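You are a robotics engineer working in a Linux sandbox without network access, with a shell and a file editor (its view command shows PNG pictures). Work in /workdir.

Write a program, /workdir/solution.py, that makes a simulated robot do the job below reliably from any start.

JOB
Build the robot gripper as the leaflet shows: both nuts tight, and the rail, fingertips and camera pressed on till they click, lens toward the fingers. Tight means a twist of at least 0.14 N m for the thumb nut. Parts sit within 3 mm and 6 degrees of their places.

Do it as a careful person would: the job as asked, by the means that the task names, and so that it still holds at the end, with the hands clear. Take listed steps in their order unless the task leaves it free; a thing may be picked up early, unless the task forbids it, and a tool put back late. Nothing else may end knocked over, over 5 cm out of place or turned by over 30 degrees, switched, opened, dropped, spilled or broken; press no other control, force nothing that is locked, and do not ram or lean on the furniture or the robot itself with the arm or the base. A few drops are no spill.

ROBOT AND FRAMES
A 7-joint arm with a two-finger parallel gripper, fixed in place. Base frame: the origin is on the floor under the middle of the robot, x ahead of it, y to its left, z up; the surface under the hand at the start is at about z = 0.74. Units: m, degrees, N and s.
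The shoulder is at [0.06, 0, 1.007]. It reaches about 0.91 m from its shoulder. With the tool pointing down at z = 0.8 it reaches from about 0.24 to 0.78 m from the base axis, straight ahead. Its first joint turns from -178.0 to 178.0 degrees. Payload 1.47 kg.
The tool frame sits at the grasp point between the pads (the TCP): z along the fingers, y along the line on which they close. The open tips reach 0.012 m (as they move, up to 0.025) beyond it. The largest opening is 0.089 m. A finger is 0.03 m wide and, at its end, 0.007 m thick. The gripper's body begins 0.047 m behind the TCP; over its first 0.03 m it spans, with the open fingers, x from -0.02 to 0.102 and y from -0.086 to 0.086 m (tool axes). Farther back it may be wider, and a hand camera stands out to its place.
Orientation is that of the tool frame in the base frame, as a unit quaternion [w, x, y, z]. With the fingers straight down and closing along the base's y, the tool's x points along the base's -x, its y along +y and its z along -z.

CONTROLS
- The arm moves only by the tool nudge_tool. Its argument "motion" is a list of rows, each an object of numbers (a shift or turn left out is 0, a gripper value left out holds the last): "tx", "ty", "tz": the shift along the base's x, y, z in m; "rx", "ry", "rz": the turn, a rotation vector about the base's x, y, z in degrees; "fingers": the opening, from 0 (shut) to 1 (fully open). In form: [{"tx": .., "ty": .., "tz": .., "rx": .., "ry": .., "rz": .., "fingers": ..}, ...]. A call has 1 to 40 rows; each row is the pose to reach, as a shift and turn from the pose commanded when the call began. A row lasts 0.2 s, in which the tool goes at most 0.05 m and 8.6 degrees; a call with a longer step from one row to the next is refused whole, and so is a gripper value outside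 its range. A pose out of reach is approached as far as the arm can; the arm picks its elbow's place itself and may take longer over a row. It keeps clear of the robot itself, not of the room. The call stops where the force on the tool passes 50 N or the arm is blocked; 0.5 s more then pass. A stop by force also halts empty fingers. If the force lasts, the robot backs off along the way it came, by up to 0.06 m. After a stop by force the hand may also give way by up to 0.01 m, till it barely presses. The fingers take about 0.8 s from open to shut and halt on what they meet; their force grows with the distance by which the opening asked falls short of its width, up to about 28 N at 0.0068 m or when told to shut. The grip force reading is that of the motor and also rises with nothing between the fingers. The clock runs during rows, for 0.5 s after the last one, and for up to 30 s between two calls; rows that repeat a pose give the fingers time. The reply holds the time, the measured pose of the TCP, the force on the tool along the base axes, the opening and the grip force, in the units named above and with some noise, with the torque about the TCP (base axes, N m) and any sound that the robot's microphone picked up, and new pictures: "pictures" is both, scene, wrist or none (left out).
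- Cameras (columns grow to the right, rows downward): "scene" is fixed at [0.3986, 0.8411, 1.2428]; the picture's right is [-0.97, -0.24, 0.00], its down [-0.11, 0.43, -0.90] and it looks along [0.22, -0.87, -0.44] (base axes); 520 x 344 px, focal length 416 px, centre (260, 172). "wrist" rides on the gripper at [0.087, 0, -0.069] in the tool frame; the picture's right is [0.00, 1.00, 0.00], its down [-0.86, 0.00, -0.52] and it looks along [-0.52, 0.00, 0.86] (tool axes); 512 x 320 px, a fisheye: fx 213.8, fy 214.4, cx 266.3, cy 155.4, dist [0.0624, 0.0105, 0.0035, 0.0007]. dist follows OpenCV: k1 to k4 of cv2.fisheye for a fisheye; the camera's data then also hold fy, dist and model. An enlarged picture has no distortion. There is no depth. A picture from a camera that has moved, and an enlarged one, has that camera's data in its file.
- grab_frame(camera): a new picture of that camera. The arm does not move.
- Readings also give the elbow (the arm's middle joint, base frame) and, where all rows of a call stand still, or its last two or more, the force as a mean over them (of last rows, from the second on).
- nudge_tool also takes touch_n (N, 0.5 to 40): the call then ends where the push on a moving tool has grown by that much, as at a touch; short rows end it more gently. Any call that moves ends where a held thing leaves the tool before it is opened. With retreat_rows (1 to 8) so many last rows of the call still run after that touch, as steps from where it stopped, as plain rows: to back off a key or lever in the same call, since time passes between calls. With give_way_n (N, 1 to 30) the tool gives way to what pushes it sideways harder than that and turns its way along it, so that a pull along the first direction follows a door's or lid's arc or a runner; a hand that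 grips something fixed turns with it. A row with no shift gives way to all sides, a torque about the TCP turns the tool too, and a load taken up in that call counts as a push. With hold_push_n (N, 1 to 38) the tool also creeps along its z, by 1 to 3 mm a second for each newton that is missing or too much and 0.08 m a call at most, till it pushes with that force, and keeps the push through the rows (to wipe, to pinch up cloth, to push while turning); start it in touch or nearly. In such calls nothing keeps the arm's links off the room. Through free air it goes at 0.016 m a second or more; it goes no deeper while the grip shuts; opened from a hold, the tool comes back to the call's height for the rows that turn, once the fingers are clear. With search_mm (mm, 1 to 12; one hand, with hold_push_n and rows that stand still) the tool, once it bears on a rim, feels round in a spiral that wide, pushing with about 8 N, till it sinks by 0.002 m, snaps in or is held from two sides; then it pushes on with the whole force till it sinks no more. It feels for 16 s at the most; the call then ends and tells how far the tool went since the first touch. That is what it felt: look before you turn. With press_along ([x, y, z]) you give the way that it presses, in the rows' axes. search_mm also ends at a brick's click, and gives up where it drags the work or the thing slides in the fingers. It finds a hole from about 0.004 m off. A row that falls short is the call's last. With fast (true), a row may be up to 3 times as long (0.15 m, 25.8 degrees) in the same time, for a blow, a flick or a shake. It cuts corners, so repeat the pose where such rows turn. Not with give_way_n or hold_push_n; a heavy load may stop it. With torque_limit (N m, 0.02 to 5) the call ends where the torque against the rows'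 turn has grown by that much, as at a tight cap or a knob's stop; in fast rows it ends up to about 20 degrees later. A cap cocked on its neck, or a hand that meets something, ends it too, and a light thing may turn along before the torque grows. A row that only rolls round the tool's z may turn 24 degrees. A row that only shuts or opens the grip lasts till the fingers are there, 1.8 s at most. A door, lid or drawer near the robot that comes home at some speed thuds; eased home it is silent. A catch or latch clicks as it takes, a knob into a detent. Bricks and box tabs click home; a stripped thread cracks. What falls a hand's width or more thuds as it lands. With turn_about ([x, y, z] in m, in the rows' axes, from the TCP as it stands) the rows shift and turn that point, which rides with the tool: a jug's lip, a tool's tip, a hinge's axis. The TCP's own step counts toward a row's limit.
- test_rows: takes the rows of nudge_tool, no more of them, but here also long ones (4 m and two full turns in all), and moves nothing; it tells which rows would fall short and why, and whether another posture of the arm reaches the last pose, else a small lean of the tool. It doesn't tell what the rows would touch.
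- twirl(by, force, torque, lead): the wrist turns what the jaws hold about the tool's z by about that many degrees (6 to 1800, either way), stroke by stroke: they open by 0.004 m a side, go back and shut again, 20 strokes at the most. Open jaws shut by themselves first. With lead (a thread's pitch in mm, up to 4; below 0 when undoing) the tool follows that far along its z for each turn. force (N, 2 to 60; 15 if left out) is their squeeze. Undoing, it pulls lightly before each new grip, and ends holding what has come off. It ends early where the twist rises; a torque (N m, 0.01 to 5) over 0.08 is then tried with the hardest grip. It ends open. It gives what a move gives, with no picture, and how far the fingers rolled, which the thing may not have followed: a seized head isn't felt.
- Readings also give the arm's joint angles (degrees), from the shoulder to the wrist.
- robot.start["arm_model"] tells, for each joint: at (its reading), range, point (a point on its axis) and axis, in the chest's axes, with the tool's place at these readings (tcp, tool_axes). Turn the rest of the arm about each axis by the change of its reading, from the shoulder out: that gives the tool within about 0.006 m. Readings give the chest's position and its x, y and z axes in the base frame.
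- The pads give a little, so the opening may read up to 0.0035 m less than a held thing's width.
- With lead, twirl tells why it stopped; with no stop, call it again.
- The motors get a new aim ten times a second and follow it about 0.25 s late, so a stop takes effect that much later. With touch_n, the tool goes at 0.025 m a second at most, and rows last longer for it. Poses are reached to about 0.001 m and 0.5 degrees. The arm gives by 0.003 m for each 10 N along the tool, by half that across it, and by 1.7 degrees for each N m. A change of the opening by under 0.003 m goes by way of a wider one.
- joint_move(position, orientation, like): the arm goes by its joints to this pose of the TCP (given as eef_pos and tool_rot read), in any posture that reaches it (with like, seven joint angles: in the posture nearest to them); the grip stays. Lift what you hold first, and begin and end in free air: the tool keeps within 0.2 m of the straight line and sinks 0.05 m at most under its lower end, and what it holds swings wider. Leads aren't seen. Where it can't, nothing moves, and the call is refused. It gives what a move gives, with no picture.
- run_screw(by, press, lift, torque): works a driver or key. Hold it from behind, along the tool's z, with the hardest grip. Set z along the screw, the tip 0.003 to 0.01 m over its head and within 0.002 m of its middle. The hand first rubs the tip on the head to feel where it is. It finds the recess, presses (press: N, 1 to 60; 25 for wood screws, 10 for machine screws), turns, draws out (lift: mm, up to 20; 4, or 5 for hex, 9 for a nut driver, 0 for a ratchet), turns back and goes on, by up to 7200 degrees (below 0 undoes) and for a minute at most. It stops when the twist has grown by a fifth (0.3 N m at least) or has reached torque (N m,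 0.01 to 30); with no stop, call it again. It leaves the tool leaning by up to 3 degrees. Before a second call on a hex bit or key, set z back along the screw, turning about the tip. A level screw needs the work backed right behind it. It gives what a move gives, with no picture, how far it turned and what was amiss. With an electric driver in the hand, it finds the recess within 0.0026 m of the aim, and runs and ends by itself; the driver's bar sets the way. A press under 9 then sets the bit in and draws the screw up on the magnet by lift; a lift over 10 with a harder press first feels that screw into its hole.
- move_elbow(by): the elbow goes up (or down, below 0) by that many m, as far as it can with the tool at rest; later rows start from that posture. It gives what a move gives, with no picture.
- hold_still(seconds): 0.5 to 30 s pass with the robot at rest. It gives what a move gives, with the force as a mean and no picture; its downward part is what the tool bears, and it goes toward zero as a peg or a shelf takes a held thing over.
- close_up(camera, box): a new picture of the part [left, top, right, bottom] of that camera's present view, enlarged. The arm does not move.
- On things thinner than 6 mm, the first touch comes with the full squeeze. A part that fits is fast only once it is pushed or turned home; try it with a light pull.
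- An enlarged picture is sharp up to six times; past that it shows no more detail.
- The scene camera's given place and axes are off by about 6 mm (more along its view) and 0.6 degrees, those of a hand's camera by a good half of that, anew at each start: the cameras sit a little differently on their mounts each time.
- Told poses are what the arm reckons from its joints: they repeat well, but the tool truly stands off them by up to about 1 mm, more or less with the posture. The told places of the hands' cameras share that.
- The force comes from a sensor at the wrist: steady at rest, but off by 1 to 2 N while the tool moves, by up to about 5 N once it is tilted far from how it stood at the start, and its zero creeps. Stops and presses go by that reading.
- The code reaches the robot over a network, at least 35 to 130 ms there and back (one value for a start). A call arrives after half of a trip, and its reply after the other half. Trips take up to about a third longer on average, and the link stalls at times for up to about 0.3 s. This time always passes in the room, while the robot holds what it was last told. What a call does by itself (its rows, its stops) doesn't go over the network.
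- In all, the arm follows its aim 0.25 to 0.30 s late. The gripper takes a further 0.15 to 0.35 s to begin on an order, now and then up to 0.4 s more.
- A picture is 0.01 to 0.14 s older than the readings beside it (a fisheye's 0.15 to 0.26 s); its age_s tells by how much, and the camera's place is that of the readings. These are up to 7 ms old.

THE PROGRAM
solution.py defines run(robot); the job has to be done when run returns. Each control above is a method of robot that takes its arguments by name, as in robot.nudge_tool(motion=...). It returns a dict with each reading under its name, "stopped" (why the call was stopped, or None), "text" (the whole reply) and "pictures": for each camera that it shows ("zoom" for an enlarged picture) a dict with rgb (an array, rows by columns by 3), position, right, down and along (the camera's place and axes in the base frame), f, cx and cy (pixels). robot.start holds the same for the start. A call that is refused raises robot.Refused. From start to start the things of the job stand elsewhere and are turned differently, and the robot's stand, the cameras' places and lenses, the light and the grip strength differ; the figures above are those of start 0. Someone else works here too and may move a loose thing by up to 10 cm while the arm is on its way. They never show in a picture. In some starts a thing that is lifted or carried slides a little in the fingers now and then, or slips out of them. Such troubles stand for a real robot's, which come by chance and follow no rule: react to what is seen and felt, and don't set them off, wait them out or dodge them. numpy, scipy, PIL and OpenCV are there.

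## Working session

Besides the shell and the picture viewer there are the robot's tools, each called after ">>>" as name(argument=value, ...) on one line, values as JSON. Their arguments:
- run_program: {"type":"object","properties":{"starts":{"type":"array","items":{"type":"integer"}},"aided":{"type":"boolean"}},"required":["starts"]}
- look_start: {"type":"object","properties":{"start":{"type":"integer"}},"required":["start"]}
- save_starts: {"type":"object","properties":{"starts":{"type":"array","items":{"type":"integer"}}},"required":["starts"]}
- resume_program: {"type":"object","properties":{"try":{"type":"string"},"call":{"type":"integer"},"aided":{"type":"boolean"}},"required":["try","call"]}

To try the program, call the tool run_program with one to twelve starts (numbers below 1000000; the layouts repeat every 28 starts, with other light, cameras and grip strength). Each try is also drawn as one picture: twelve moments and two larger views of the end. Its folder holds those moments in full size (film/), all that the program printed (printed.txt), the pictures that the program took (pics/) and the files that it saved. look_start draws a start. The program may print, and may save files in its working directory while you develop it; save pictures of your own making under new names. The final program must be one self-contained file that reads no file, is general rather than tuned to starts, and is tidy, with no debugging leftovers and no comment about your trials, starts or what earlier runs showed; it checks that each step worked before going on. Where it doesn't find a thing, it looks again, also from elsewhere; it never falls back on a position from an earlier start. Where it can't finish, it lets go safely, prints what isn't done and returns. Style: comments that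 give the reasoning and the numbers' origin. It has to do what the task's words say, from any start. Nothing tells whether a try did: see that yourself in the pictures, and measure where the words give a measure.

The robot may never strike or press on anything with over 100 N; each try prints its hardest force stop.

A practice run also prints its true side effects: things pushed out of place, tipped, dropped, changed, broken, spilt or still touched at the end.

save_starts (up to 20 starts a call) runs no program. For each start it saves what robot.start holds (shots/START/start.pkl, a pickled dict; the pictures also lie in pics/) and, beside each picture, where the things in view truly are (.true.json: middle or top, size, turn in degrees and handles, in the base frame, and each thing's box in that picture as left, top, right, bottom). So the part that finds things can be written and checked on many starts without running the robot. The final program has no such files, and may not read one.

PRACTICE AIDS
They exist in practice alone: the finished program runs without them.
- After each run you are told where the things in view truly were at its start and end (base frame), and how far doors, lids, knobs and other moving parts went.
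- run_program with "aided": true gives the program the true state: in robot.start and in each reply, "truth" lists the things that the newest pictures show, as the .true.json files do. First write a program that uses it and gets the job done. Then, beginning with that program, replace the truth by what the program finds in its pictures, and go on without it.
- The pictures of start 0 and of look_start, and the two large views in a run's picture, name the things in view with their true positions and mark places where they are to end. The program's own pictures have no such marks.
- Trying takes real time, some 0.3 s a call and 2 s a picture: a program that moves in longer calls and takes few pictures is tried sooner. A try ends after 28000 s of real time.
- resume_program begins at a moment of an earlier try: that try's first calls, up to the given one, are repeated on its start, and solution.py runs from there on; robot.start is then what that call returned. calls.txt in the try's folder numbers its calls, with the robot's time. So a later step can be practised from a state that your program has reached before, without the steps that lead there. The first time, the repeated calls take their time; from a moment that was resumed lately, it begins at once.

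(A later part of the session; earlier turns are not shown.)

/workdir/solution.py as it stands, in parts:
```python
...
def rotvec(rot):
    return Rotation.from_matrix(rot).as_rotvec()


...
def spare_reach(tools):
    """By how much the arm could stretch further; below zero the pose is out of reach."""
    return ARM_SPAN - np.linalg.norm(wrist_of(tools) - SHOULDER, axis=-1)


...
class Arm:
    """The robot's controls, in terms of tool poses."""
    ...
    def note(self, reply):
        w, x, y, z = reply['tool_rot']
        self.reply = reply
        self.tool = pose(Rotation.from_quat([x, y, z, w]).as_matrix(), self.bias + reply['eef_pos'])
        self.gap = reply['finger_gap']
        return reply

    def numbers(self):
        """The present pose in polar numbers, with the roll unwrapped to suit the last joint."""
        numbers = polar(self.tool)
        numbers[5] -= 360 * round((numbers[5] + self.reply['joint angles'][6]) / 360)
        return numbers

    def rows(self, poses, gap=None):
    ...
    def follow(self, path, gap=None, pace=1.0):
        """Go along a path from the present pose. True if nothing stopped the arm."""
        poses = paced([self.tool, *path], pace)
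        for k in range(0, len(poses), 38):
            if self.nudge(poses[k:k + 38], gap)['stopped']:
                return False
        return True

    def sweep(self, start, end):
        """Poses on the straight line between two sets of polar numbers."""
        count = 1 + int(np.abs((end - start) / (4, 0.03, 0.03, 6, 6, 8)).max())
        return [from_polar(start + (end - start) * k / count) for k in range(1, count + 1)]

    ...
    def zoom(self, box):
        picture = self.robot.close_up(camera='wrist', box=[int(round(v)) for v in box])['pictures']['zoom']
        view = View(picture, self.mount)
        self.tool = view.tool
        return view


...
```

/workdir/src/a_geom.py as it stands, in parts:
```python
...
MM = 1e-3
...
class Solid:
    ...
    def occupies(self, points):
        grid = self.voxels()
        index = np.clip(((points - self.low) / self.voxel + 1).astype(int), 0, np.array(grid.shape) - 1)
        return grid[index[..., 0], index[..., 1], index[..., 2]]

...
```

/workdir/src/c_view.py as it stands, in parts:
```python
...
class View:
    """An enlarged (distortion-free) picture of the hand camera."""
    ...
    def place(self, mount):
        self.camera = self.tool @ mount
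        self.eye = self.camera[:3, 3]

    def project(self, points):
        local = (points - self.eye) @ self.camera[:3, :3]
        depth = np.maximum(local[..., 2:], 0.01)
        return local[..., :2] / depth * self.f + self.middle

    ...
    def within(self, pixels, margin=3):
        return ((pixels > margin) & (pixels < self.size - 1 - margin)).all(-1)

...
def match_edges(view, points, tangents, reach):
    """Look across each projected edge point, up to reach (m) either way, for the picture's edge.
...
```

View /tmp/lb.png

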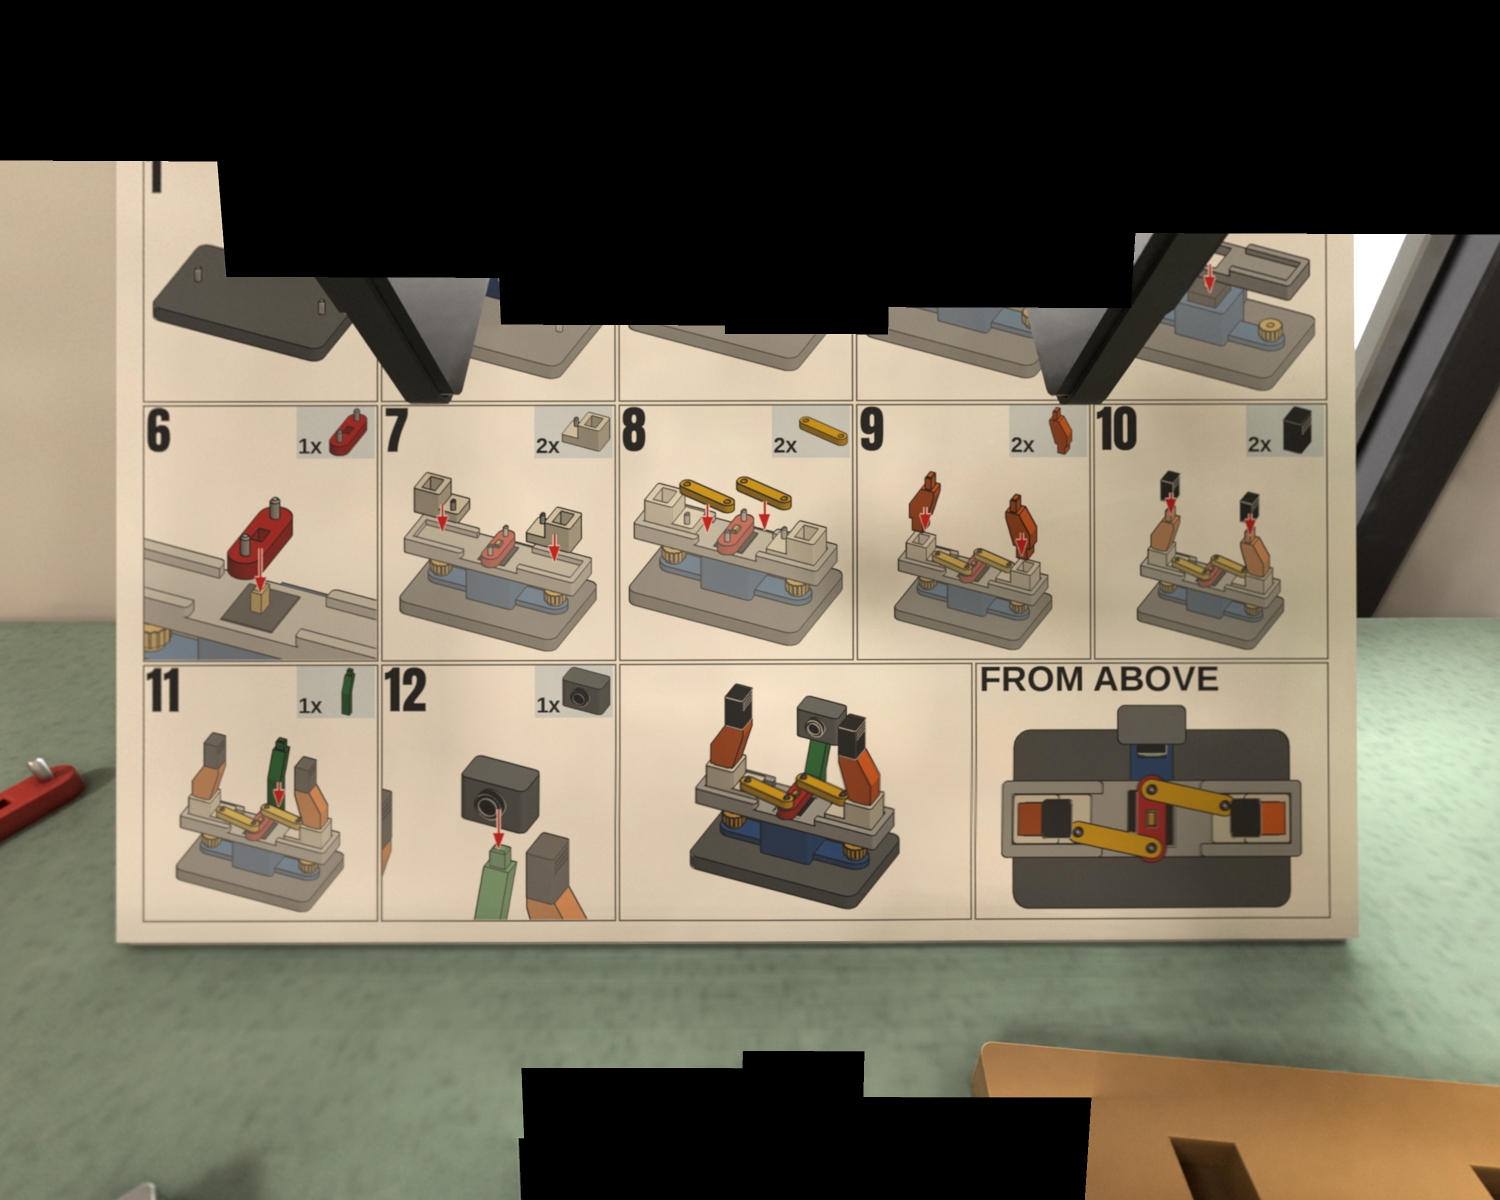

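```bash
cd /workdir && cat > dev/truth.py <<'E'
import json,glob,numpy as np
def truth(s):
    out=[]
    for f in ('scene','wrist'):
        d=json.load(open(f'/workdir/shots/{s}/pics/000_{f}.true.json'))
        d=d if isinstance(d,list) else d.get('things',d)
        for t in d:
            if not any(o['name']==t['name'] and np.allclose(o['centre'],t['centre'],atol=.003) for o in out): out.append(t)
    return out
E
head -c 700 shots/13/pics/000_wrist.true.json; cd dev; python - <<'E'
from truth import *
import math
for s in range(28):
    T=truth(s); row=f'{s:2d} n={len(T)}'
    for t in T:
        if t['name'] in('camera post','mounting foot'):
            c=np.array(t['centre']); b=math.degrees(math.atan2(c[1],c[0]-.06)); r=math.hypot(c[1],c[0]-.06)
            row+=f" | {t['name'][-4:]} r={r:.3f} b={b:4.0f} yaw={t['yaw']:4.0f} rel={(t['yaw']-b+180)%360-180:4.0f}"
    print(row)
E
```

```text
{"time_s": 0.0, "things": [{"name": "mounting foot", "centre": [0.572, 0.06, 0.755], "size": [0.17, 0.11, 0.03], "yaw": 89.0, "tilt": 0, "foot_top_z": [0.74, 0.77], "box": [135, 189, 217, 233]}, {"name": "palm housing", "centre": [0.408, 0.059, 0.758], "size": [0.15, 0.078, 0.036], "yaw": 57.0, "tilt": 0, "foot_top_z": [0.74, 0.776], "box": [119, 122, 191, 177]}, {"name": "servo motor", "centre": [0.694, 0.069, 0.767], "size": [0.028, 0.034, 0.054], "yaw": -171.0, "tilt": 0, "foot_top_z": [0.74, 0.793], "box": [180, 238, 202, 262]}, {"name": "servo crank", "centre": [0.535, 0.244, 0.75], "size": [0.018, 0.054, 0.021], "yaw": -130.0, "tilt": 0, "foot_top_z": [0.74, 0.761], "box": [250, 191, 2 0 n=16 | foot r=0.586 b=   2 yaw=   0 rel=  -2 | post r=0.713 b= -19 yaw= -95 rel= -76
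 1 n=16 | foot r=0.449 b=  33 yaw=-174 rel= 153 | post r=0.685 b=  -5 yaw= -90 rel= -85
 2 n=16 | foot r=0.556 b=  11 yaw= -92 rel=-103 | post r=0.689 b= -10 yaw= -91 rel= -81
 3 n=16 | foot r=0.453 b=  18 yaw=  -4 rel= -22 | post r=0.712 b= -11 yaw= -91 rel= -80
 4 n=16 | foot r=0.613 b=   3 yaw= -92 rel= -95 | post r=0.778 b= -15 yaw= -91 rel= -76
 5 n=16 | foot r=0.347 b=  14 yaw= -47 rel= -61 | post r=0.684 b= -23 yaw=-104 rel= -81
 6 n=16 | foot r=0.480 b=  50 yaw=   6 rel= -44 | post r=0.796 b=  31 yaw= -49 rel= -80
 7 n=16 | foot r=0.526 b=  -5 yaw= -84 rel= -79 | post r=0.724 b= -24 yaw= -95 rel= -71
 8 n=16 | foot r=0.526 b=  12 yaw= -90 rel=-102 | post r=0.694 b= -15 yaw= -90 rel= -75
 9 n=16 | foot r=0.428 b=  17 yaw= 125 rel= 108 | post r=0.733 b= -18 yaw= -90 rel= -72
10 n=16 | foot r=0.582 b=  13 yaw=  87 rel=  74 | post r=0.712 b= -23 yaw= -96 rel= -73
11 n=16 | foot r=0.473 b=   0 yaw= -20 rel= -20 | post r=0.750 b= -23 yaw= -91 rel= -68
12 n=16 | foot r=0.597 b=  -0 yaw=  -4 rel=  -4 | post r=0.730 b= -21 yaw= -90 rel= -69
13 n=16 | foot r=0.516 b=   7 yaw=  89 rel=  82 | post r=0.713 b= -23 yaw= -90 rel= -67
14 n=16 | foot r=0.455 b=   4 yaw=-180 rel= 176 | post r=0.709 b= -23 yaw= -98 rel= -75
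15 n=16 | foot r=0.424 b=  -1 yaw= 179 rel=-180 | post r=0.811 b= -23 yaw= -89 rel= -66
16 n=16 | foot r=0.582 b= -16 yaw= -95 rel= -79 | post r=0.776 b= -26 yaw= -90 rel= -64
17 n=16 | foot r=0.526 b=   8 yaw= -94 rel=-102 | post r=0.723 b= -16 yaw= -88 rel= -72
18 n=16 | foot r=0.423 b= -12 yaw= 139 rel= 151 | post r=0.795 b= -23 yaw= -90 rel= -67
19 n=16 | foot r=0.448 b=  16 yaw=-167 rel= 177 | post r=0.701 b= -13 yaw= -90 rel= -77
20 n=16 | foot r=0.466 b=  -0 yaw=  85 rel=  85 | post r=0.840 b= -23 yaw= -78 rel= -55
21 n=16 | foot r=0.524 b= -10 yaw= -90 rel= -80 | post r=0.763 b= -27 yaw= -90 rel= -63
22 n=16 | foot r=0.515 b=   1 yaw= -90 rel= -91 | post r=0.713 b= -22 yaw= -81 rel= -59
23 n=16 | foot r=0.518 b=   6 yaw= -90 rel= -96 | post r=0.710 b= -20 yaw= -93 rel= -73
24 n=16 | foot r=0.599 b=  31 yaw= -90 rel=-121 | post r=0.673 b=   2 yaw= -66 rel= -68
25 n=16 | foot r=0.363 b=  -4 yaw=  91 rel=  95 | post r=0.748 b= -23 yaw= -93 rel= -70
26 n=16 | foot r=0.616 b= -23 yaw= -90 rel= -67 | post r=0.862 b= -36 yaw= -95 rel= -59
27 n=16 | foot r=0.412 b=  12 yaw= -35 rel= -47 | post r=0.655 b= -18 yaw= -81 rel= -63
```

```bash
cd /workdir && python - <<'E'
import pickle,cv2,numpy as np
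L=pickle.load(open('runs/008_start13/log.pkl','rb'))
for i,l in enumerate(L): print(i,l['tag'],l['pic']['rgb'].shape,round(l['pic']['f']),round(l['pic']['cx']),round(l['pic']['cy']),l['r'].get('finger_gap'))
s=pickle.load(open('shots/13/start.pkl','rb'))
print(s['arm_model'])
print({k:v for k,v in s['pictures']['wrist'].items() if k!='rgb'})
E
```

```text
0 open (512, 512, 3) 260 257 141 0.0888
1 openL (512, 512, 3) 641 604 -71 0.0888
2 openR (512, 512, 3) 643 -90 -71 0.0888
3 0.7 (512, 512, 3) 429 257 73 0.0621
4 0.45 (512, 512, 3) 429 257 73 0.04
5 0.2 (512, 512, 3) 429 257 73 0.0181
6 0.0 (512, 512, 3) 429 257 73 0.0
7 ('side', 0, 1.0) (344, 520, 3) 1161 285 265 0.0888
8 ('side', 0, 0.25) (344, 520, 3) 1161 285 265 0.0224
9 ('side', 90, 1.0) (344, 520, 3) 1161 285 265 0.0888
10 ('side', 90, 0.25) (344, 520, 3) 1161 285 265 0.0219
{'at': [45.81, -21.09, -1.86, 134.69, -0.73, 66.34, -135.67], 'range': [[-175.0, 175.0], [-116.0, 118.0], [-175.0, 175.0], [-3.0, 181.0], [-175.0, 175.0], [-95.0, 178.0], [-175.0, 175.0]], 'point': [[0.06, 0.0, 0.0], [0.06, 0.0, 0.0], [-0.0135, -0.0756, 0.2734], [0.0218, -0.0417, 0.2923], [0.2691, 0.1987, 0.2261], [0.2691, 0.1987, 0.2261], [0.3235, 0.2519, 0.1292]], 'axis': [[0.0, 0.0, 1.0], [-0.717, 0.697, 0.0], [-0.2509, -0.2581, 0.933], [-0.6955, 0.7184, 0.0117], [0.6551, 0.6407, -0.4004], [-0.6992, 0.7149, 0.0], [0.0007, 0.0007, -1.0]], 'slides': [False, False, False, False, False, False, False], 'tcp': [0.3236, 0.252, -0.0206], 'tool_axes': [[-1.0, -0.0006, -0.0007], [-0.0006, 1.0, 0.0007], [0.0007, 0.0007, -1.0]]}
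{'position': array([0.2367, 0.2528, 1.055 ]), 'right': array([-1.e-04,  1.e+00,  4.e-04]), 'down': array([ 8.561e-01, -1.000e-04,  5.169e-01]), 'along': array([ 5.169e-01,  4.000e-04, -8.561e-01]), 'f': 213.8, 'cx': 266.3, 'cy': 155.4, 'fy': 214.4, 'dist': array([0.0624, 0.0105, 0.0035, 0.0007]), 'model': 'fisheye', 'age_s': 0.198}
```

```bash
cd /workdir && python - <<'E'
import pickle,cv2,numpy as np
L=pickle.load(open('runs/008_start13/log.pkl','rb'))
g=lambda i:(255*(L[i]['pic']['rgb'][:,:,::-1]/255.)**.55).astype(np.uint8)
cv2.imwrite('/tmp/a.png',np.vstack([np.hstack([g(0),g(1),g(2)]),np.hstack([g(3),g(4),g(5)])]))
cv2.imwrite('/tmp/b.png',np.vstack([np.hstack([g(7),g(8)]),np.hstack([g(9),g(10)])]))
E
```

```text
(no output)
```

View /tmp/a.png

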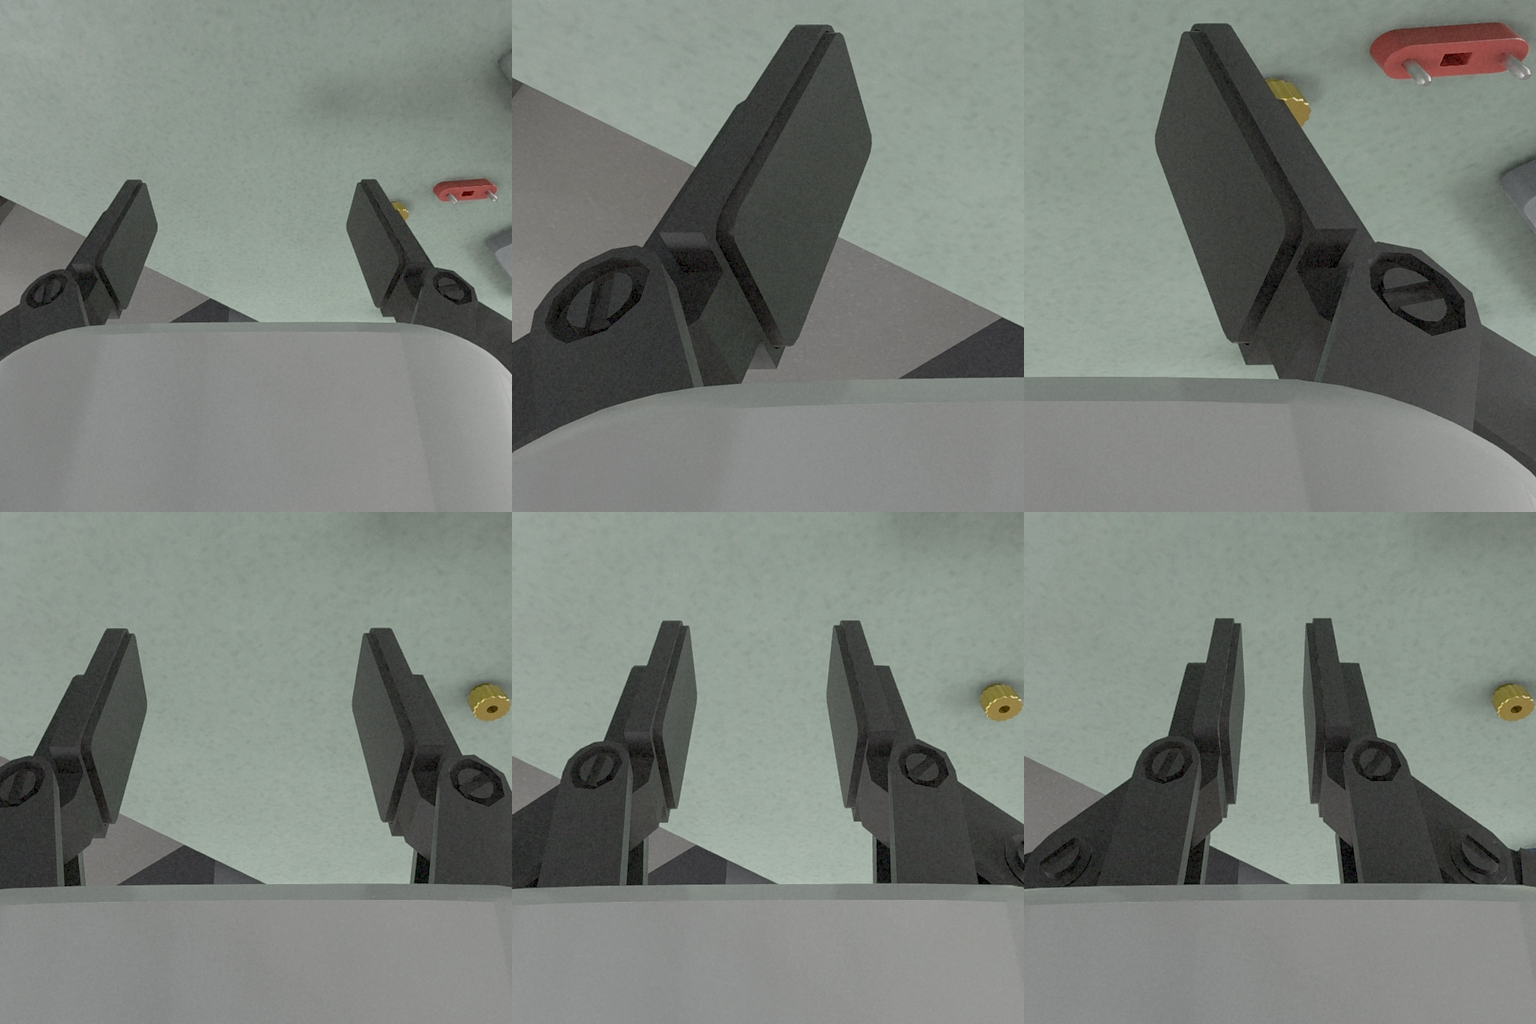

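View /tmp/b.png

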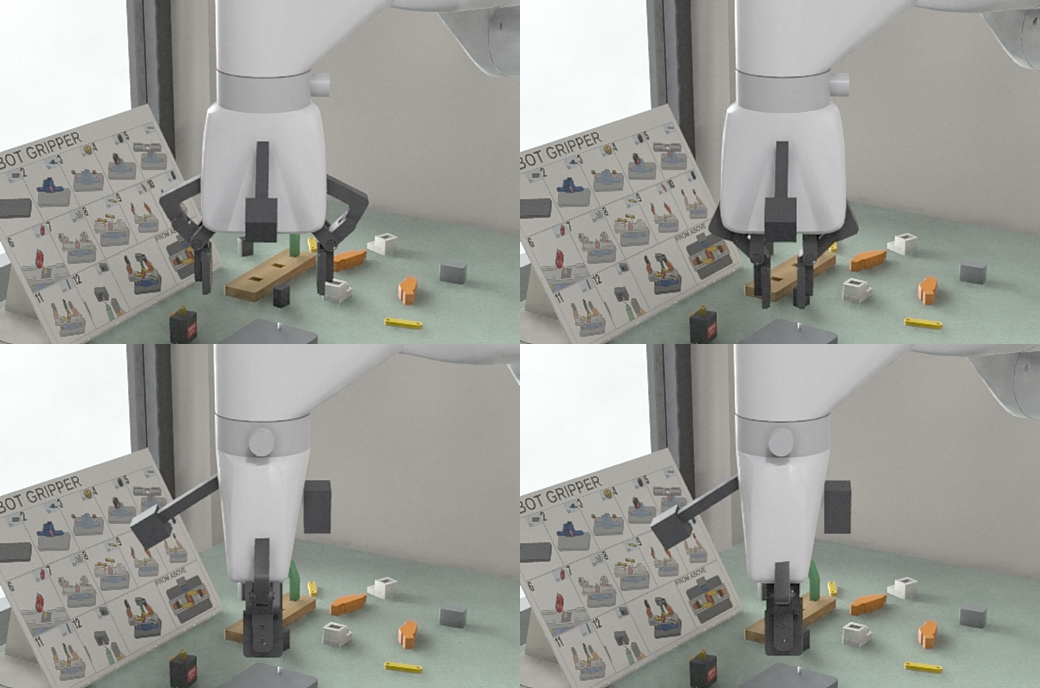

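```bash
cd /workdir
cat > dev/lib.py <<'E'
import glob,os,pickle,sys,time
os.environ['OMP_NUM_THREADS']='1'
def load(g,upto='z'):
    for f in sorted(glob.glob('/workdir/src/*.py')):
        if os.path.basename(f)[0]<=upto: exec(compile(open(f).read(),f,'exec'),g)
    g['np'].set_printoptions(precision=2,suppress=True,linewidth=200)
E
cat > dev/fingercal.py <<'E'
from lib import *; load(globals(),'c')
L=pickle.load(open('/workdir/runs/008_start13/log.pkl','rb')); M=pickle.load(open('/workdir/dev/ba.pkl','rb'))[2]
tip=lambda g:25.2-(55-math.sqrt(55**2-(g/2-9)**2))
# axis, range, (x, y-g/2, z-tip)
S={'a':(2,(-37,-8),[-15,0,0]),'b':(0,(-9,9),[0,0,-.5]),'c':(1,(3,6),[14.5,0,-1.2]),'d':(2,(-14,-7),[16,7,0]),'e':(2,(-38,-23),[13,13,0])}
for name,(ax,rg,p) in S.items():
    p=np.array(p,float);free=[k for k in range(3) if k!=ax]
    for reach in (1.5,1,.7,.5,.4,.4):
        J=[];R=[];W=[];tags=[]
        for i in (1,2,3,4,5):
            v=View(L[i]['pic'],M);v.tool=np.eye(4);v.place(M);g=L[i]['r']['finger_gap']*1e3
            for s in (1,-1):
                q=np.tile(p,(12,1));q[:,ax]=np.linspace(*rg,12)
                X=(q+(0,g/2,tip(g)))*(1,s,1)*MM;t=np.tile(np.eye(3)[ax],(12,1))
                u=v.project(X)
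                if not v.within(u).all(): continue
                f,n,w=match_edges(v,X,t,reach*MM);sc=v.f/np.linalg.norm(X-v.eye,axis=1)*MM
                r=((f-u)*n).sum(1)/sc
                J.append(np.stack([((v.project(X+np.eye(3)[k]*(1,s,1)*1e-5)-u)*n).sum(1)/sc/1e-2 for k in free],1));R.append(r);W.append(w/(1+(r/.3)**2));tags.append((i,s))
        J_,R_,W_=np.vstack(J),np.hstack(R),np.hstack(W)
        p[free]+=np.linalg.solve(J_.T@(J_*W_[:,None])+.05*np.eye(2),J_.T@(W_*R_))
    print(name,p,[(t,round(float(np.median(r)),2),round(float(r[-3:].mean()-r[:3].mean()),2)) for t,r in zip(tags,R)])
E
cd dev && python fingercal.py
```

```text
a [-14.45   0.02   0.  ] [((1, -1), -0.09, -0.12), ((2, 1), -0.18, 0.11), ((3, 1), -0.05, 0.13), ((3, -1), -0.21, -0.06), ((4, 1), -0.15, 0.1), ((4, -1), -0.13, -0.06), ((5, 1), -0.12, 0.09), ((5, -1), -0.16, -0.04)]
b [ 0.    0.01 -0.87] [((1, -1), -0.09, -0.05), ((2, 1), -0.22, 0.01), ((3, 1), -0.07, 0.01), ((3, -1), -0.22, -0.02), ((4, 1), -0.17, 0.01), ((4, -1), -0.11, -0.03), ((5, 1), -0.12, -0.11), ((5, -1), -0.15, -0.02)]
c [15.06  0.   -0.85] [((1, -1), 0.01, -0.01), ((2, 1), -0.03, 0.03), ((3, 1), 0.01, -0.01), ((3, -1), 0.08, 0.01), ((4, 1), -0.08, -0.0), ((4, -1), 0.01, -0.01), ((5, 1), -0.01, 0.01), ((5, -1), 0.03, -0.02)]
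d [16.28  6.81  0.  ] [((1, -1), -0.03, -0.02), ((2, 1), -0.15, 0.03), ((3, 1), -0.03, 0.03), ((3, -1), -0.21, 0.02), ((4, 1), -0.15, 0.01), ((4, -1), -0.11, -0.01), ((5, 1), -0.15, 0.01), ((5, -1), -0.14, -0.0)]
e [12.21 12.5   0.  ] [((1, -1), -0.08, 0.22), ((2, 1), 0.02, 0.1), ((3, 1), -0.23, 0.03), ((3, -1), 0.08, 0.13), ((4, 1), 0.32, 0.06), ((4, -1), -0.64, -0.06), ((5, 1), -0.3, 0.06), ((5, -1), -0.1, -0.02)]
```

```bash
cd /workdir && cat > dev/exp1.py <<'E'


def run(robot):
    np.set_printoptions(precision=2,suppress=True,linewidth=200)
    arm=Arm(robot)
    g=np.array([20,0.52,0.90,0,0,0.]); arm.follow(arm.sweep(arm.numbers(),g))
    p0=np.array(arm.reply['eef_pos']);R0=arm.tool[:3,:3].copy();cmd=np.zeros(3)
    def go(tag,rows,**k):
        nonlocal cmd
        r=arm.note(robot.nudge_tool(motion=[dict(tx=a*MM,ty=b*MM,tz=c*MM) for a,b,c in rows],**k)); cmd=cmd+rows[-1]
        print(tag,(np.array(r['eef_pos'])-p0)/MM-cmd,np.degrees(rotvec(arm.tool[:3,:3]@R0.T)),r['t'],r['ft_force'],r['joint angles'] if tag=='zero' else '')
    for k in range(5): go('zero',[(0,0,0)])
    for k in range(3): go('zero3',[(0,0,0)]*3)
    for k in range(6): go('x.2',[(.2,0,0)])
    for k in range(6): go('y.2',[(0,.2,0)])
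    for k in range(6): go('z-3',[(0,0,-3)])
    for k in range(4): go('z-3 touch',[(0,0,-3)],touch_n=5)
    for k in range(3): go('z+20',[(0,0,20)]); go('z-20',[(0,0,-10),(0,0,-20)],touch_n=5)
    for k in range(4):
        go('zero',[(0,0,0)]); e=np.array(arm.reply['eef_pos']); R=arm.tool[:3,:3].copy(); v=arm.zoom([200,100,300,200]); print('   pic',(v.tool[:3,3]-e)/MM,np.degrees(rotvec(v.tool[:3,:3]@R.T)))
    for goal in ([20,0.8,0.8,0,0,0],[20,0.8,0.8,30,0,0],[20,0.45,0.8,55,0,0],[20,0.6,0.88,-40,0,0],[20,0.5,0.88,0,0,179]):
        path=arm.sweep(arm.numbers(),np.array(goal,float))
        print(goal,round(float(spare_reach(path[-1])),3),robot.test_rows(motion=arm.rows(path)))
    r=robot.move_elbow(by=0.2); print({k:v for k,v in r.items() if k not in('pictures',)})
E
cat src/*.py dev/exp1.py > solution.py
```

```text
(no output)
```

>>> run_program(starts=[13])

```text
start 13: the program ran to its end; ended at 45 s after 51 calls; force stops 0; side effects: none; picture: runs/010_start13/film.png
truly, at the start (base frame, m): mounting foot middle [0.572, 0.06, 0.755], turned 89.0 degrees; palm housing middle [0.408, 0.059, 0.758], turned 57.0 degrees; servo motor middle [0.694, 0.069, 0.767], turned -171.0 degrees; servo crank middle [0.535, 0.244, 0.75], turned -130.0 degrees; finger slider middle [0.614, -0.421, 0.754], turned 158.0 degrees; drive link middle [0.727, -0.369, 0.744], turned -57.0 degrees; gripper finger middle [0.485, -0.259, 0.75], turned 34.0 degrees; finger slider middle [0.579, -0.192, 0.754], turned 91.0 degrees; drive link middle [0.44, -0.145, 0.744], turned 13.0 degrees; gripper finger middle [0.631, -0.325, 0.75], turned -2.0 degrees; camera post middle [0.717, -0.278, 0.791], turned -90.0 degrees; thumb nut middle [0.472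, 0.268, 0.747], turned -120.0 degrees; slide rail middle [0.634, 0.259, 0.748], turned -85.0 degrees; rubber fingertip middle [0.809, -0.275, 0.756], turned -29.0 degrees; rubber fingertip middle [0.639, -0.117, 0.756], turned 172.0 degrees; wrist camera middle [0.451, -0.357, 0.755], turned 5.0 degrees
truly, at the end (base frame, m): mounting foot middle [0.572, 0.06, 0.755], turned 89.0 degrees; palm housing middle [0.408, 0.059, 0.758], turned 57.0 degrees; servo motor middle [0.694, 0.069, 0.767], turned -171.0 degrees; servo crank middle [0.535, 0.244, 0.75], turned -130.0 degrees; finger slider middle [0.614, -0.421, 0.754], turned 158.0 degrees; gripper finger middle [0.485, -0.259, 0.75], turned 34.0 degrees; finger slider middle [0.579, -0.192, 0.754], turned 91.0 degrees; drive link middle [0.44, -0.145, 0.744], turned 13.0 degrees; gripper finger middle [0.631, -0.325, 0.75], turned -2.0 degrees; camera post middle [0.717, -0.278, 0.791], turned -90.0 degrees; thumb nut middle [0.74, 0.024, 0.747], turned -110.0 degrees; thumb nut middle [0.472, 0.268, 0.747], turned -120.0 degrees; slide rail middle [0.634, 0.259, 0.748], turned -85.0 degrees; rubber fingertip middle [0.639, -0.117, 0.756], turned 172.0 degrees; wrist camera middle [0.451, -0.357, 0.755], turned 5.0 degrees; leaflet middle [0.904, 0.005, 0.873], turned -90.0 degrees
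01  0.08 -0.06]
zero [-0.2  0.3 -0.2] [0.   0.   0.11] 42.1 [0.0, -0.1, 0.1] [26.6, 16.2, -7.1, 113.3, 2.6, 50.7, -1.8]
   pic [-0.23  0.8   0.21] [-0.01  0.08 -0.06]
zero [-0.2  0.3 -0.2] [0.   0.   0.11] 43.1 [0.1, -0.1, 0.1] [26.6, 16.2, -7.1, 113.3, 2.6, 50.7, -1.8]
   pic [-0.23  0.8   0.21] [-0.01  0.08 -0.06]
[20, 0.8, 0.8, 0, 0, 0] -0.076 {'stopped': None, 'text': 'would fall short: row 8, 9, 10 (row 8: the arm is stretched; short by 0.023 m and 0.0 degrees; no clear posture reaches the last pose from here)', 'would fall short': 'row 8, 9, 10 (row 8: the arm is stretched; short by 0.023 m and 0.0 degrees; no clear posture reaches the last pose from here)', 'pictures': {}}
[20, 0.8, 0.8, 30, 0, 0] 0.038 {'stopped': None, 'text': 'every row is in reach', 'every row is in reach': '', 'pictures': {}}
[20, 0.45, 0.8, 55, 0, 0] 0.408 {'stopped': None, 'text': 'every row is in reach', 'every row is in reach': '', 'pictures': {}}
[20, 0.6, 0.88, -40, 0, 0] -0.06 {'stopped': None, 'text': 'would fall short: row 6, 7 (row 6: the arm is stretched; short by 0.009 m and 4.0 degrees; no clear posture reaches the last pose from here; it does with the tool turned by [10.0, -28.0, 0.0] degrees about the base axes)', 'would fall short': 'row 6, 7 (row 6: the arm is stretched; short by 0.009 m and 4.0 degrees; no clear posture reaches the last pose from here; it does with the tool turned by [10.0, -28.0, 0.0] degrees about the base axes)', 'pictures': {}}
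[20, 0.5, 0.88, 0, 0, 179] 0.208 {'stopped': None, 'text': 'every row is in reach', 'every row is in reach': '', 'pictures': {}}
{'stopped': None, 'text': 't: 44.9\neef_pos: [0.5499, 0.1781, 0.87]\ntool_rot: [0.0, 0.985, 0.173, 0.0]\nft_force: [0.1, -0.1, 0.2]\nft_torque: [0.01, 0.01, 0.0]\nfinger_gap: 0.0888\ngrip_force: 0.1\njoint angles: [26.6, 16.2, -7.1, 113.3, 2.6, 50.7, -1.8]\nelbow: [0.1808, 0.0531, 1.274]\nout of reach, approached as far as the arm can: row 1\nchest position: [-0.0, -0.0001, 1.0069]\nchest axes: [[1.0, 0.0, 0.0], [0.0, 1.0, 0.0], [0.0, 0.0, 1.0]]', 't': 44.9, 'eef_pos': [0.5499, 0.1781, 0.87], 'tool_rot': [0.0, 0.985, 0.173, 0.0], 'ft_force': [0.1, -0.1, 0.2], 'ft_torque': [0.01, 0.01, 0.0], 'finger_gap': 0.0888, 'grip_force': 0.1, 'joint angles': [26.6, 16.2, -7.1, 113.3, 2.6, 50.7, -1.8], 'elbow': [0.1808, 0.0531, 1.274], 'out of reach, approached as far as the arm can': 'row 1', 'chest position': [-0.0, -0.0001, 1.0069], 'chest axes': [[1.0, 0.0, 0.0], [0.0, 1.0, 0.0], [0.0, 0.0, 1.0]]}
```

```bash
cd /workdir && head -46 runs/010_start13/printed.txt | cut -c1-130; cd dev; python - <<'E'
from truth import *
import json
for s in range(28):
    for f in ('scene','wrist'):
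        d=json.load(open(f'/workdir/shots/{s}/pics/000_{f}.true.json'))['things']
        for t in d:
            if t['name'] not in ('mounting foot','palm housing','servo motor','servo crank','finger slider','drive link','gripper finger','camera post','thumb nut','slide rail','rubber fingertip','wrist camera'): print(s,f,t)
E
```

```text
zero [-0.3  0.2  0.1] [0.   0.   0.11] 6.1 [0.1, 0.0, -0.1] [27.4, 13.5, -8.1, 111.6, 2.3, 55.1, -1.7]
zero [-0.3  0.2  0.1] [0.   0.   0.11] 7.0 [0.2, 0.0, 0.0] [27.4, 13.5, -8.1, 111.6, 2.3, 55.1, -1.7]
zero [-0.3  0.2  0.1] [0.   0.   0.11] 7.8 [0.3, 0.0, 0.0] [27.4, 13.5, -8.1, 111.6, 2.3, 55.1, -1.7]
zero [-0.3  0.2  0.1] [0.   0.   0.11] 8.7 [0.1, 0.0, -0.2] [27.4, 13.5, -8.1, 111.6, 2.3, 55.1, -1.7]
zero [-0.2  0.2  0.1] [0.   0.   0.11] 9.6 [0.1, 0.1, -0.2] [27.4, 13.5, -8.1, 111.6, 2.3, 55.1, -1.7]
zero3 [-0.3  0.2  0.1] [0.   0.   0.11] 10.8 [0.2, -0.1, 0.0] 
zero3 [-0.3  0.2  0.1] [0.   0.   0.11] 12.1 [0.0, -0.1, -0.1] 
zero3 [-0.3  0.2  0.1] [0.   0.   0.11] 13.3 [0.0, 0.0, -0.1] 
x.2 [-0.5  0.2  0.1] [0.   0.   0.11] 14.2 [0.1, -0.1, 0.1] 
x.2 [-0.7  0.2  0.1] [0.   0.   0.11] 15.0 [0.1, -0.1, 0.0] 
x.2 [ 0.2  0.5 -0.1] [0.   0.   0.11] 15.9 [0.0, 0.0, -0.1] 
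x.2 [-0.   0.5  0. ] [0.   0.   0.11] 16.7 [0.0, 0.0, 0.0] 
x.2 [-0.2  0.5  0. ] [0.   0.   0.11] 17.6 [0.0, 0.0, 0.0] 
x.2 [-0.4  0.5  0. ] [0.   0.   0.11] 18.5 [0.0, -0.1, 0.0] 
y.2 [-0.4  0.3  0. ] [0.   0.   0.11] 19.3 [0.0, -0.1, 0.1] 
y.2 [-0.4  0.1  0. ] [0.   0.   0.11] 20.2 [0.1, -0.1, 0.1] 
y.2 [-0.4 -0.1  0. ] [0.   0.   0.11] 21.0 [0.0, -0.1, 0.0] 
y.2 [ 0.4  0.6 -0.2] [0.   0.   0.11] 21.9 [-0.1, 0.0, 0.0] 
y.2 [0.5 0.3 0. ] [0.   0.   0.11] 22.7 [0.0, -0.1, 0.0] 
y.2 [-0.3  1.   0. ] [0.   0.   0.11] 23.6 [0.0, -0.3, 0.0] 
z-3 [-0.2  0.8 -0.2] [-0.02  0.11  0.11] 24.5 [-0.1, -0.2, 0.2] 
z-3 [-0.1  1.  -0.2] [0.   0.   0.11] 25.3 [0.1, -0.1, 0.0] 
z-3 [-0.7  0.6 -0.6] [0.   0.   0.11] 26.2 [0.2, 0.1, 0.2] 
z-3 [-0.3  0.7  0.3] [0.   0.   0.11] 27.1 [-0.2, 0.0, 0.0] 
z-3 [-0.3  0.7  0.1] [-0.02  0.11  0.11] 27.9 [0.1, -0.2, 0.2] 
z-3 [0.1 0.6 0.1] [0.   0.   0.11] 28.8 [0.0, -0.2, 0.1] 
z-3 touch [-0.   0.7  0.1] [0.   0.   0.11] 29.6 [-0.1, -0.2, 0.1] 
z-3 touch [-0.3  0.8 -0.2] [-0.02  0.11  0.11] 30.5 [0.1, 0.0, 0.1] 
z-3 touch [ 0.1  0.9 -0.1] [-0.02  0.11  0.11] 31.4 [0.0, -0.2, 0.2] 
z-3 touch [-0.1  0.9 -0.4] [0.   0.   0.11] 32.2 [0.1, -0.2, 0.2] 
z+20 [-0.2  1.1  0.2] [0.   0.   0.11] 33.1 [-0.1, 0.2, 0.1] 
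z-20 [-0.   0.1 -0.3] [-0.02  0.11  0.11] 34.6 [0.1, 0.1, 0.1] 
z+20 [-0.   0.5 -0.3] [0.   0.   0.11] 35.5 [0.1, -0.2, -0.3] 
z-20 [-0.1  0.5 -0.6] [-0.02  0.11  0.11] 36.9 [0.0, -0.1, 0.1] 
z+20 [-0.7 -0.1 -0.2] [0.   0.   0.11] 37.8 [0.0, 0.1, 0.0] 
z-20 [-0.1  0.4  0.1] [-0.02  0.11  0.11] 39.2 [-0.1, 0.0, 0.1] 
zero [-0.3  0.3 -0.1] [0.   0.   0.11] 40.1 [0.1, -0.1, 0.1] [26.6, 16.2, -7.1, 113.3, 2.6, 50.7, -1.8]
   pic [-0.13  0.8   0.21] [-0.    0.08 -0.06]
zero [-0.2  0.4 -0.2] [0.   0.   0.11] 41.1 [0.0, 0.0, 0.2] [26.6, 16.2, -7.1, 113.3, 2.6, 50.7, -1.8]
   pic [-0.23  0.7   0.22] [-0.01  0.08 -0.06]
zero [-0.2  0.3 -0.2] [0.   0.   0.11] 42.1 [0.0, -0.1, 0.1] [26.6, 16.2, -7.1, 113.3, 2.6, 50.7, -1.8]
   pic [-0.23  0.8   0.21] [-0.01  0.08 -0.06]
zero [-0.2  0.3 -0.2] [0.   0.   0.11] 43.1 [0.1, -0.1, 0.1] [26.6, 16.2, -7.1, 113.3, 2.6, 50.7, -1.8]
   pic [-0.23  0.8   0.21] [-0.01  0.08 -0.06]
[20, 0.8, 0.8, 0, 0, 0] -0.076 {'stopped': None, 'text': 'would fall short: row 8, 9, 10 (row 8: the arm is stretched; short by 0.
[20, 0.8, 0.8, 30, 0, 0] 0.038 {'stopped': None, 'text': 'every row is in reach', 'every row is in reach': '', 'pictures': {}}
```

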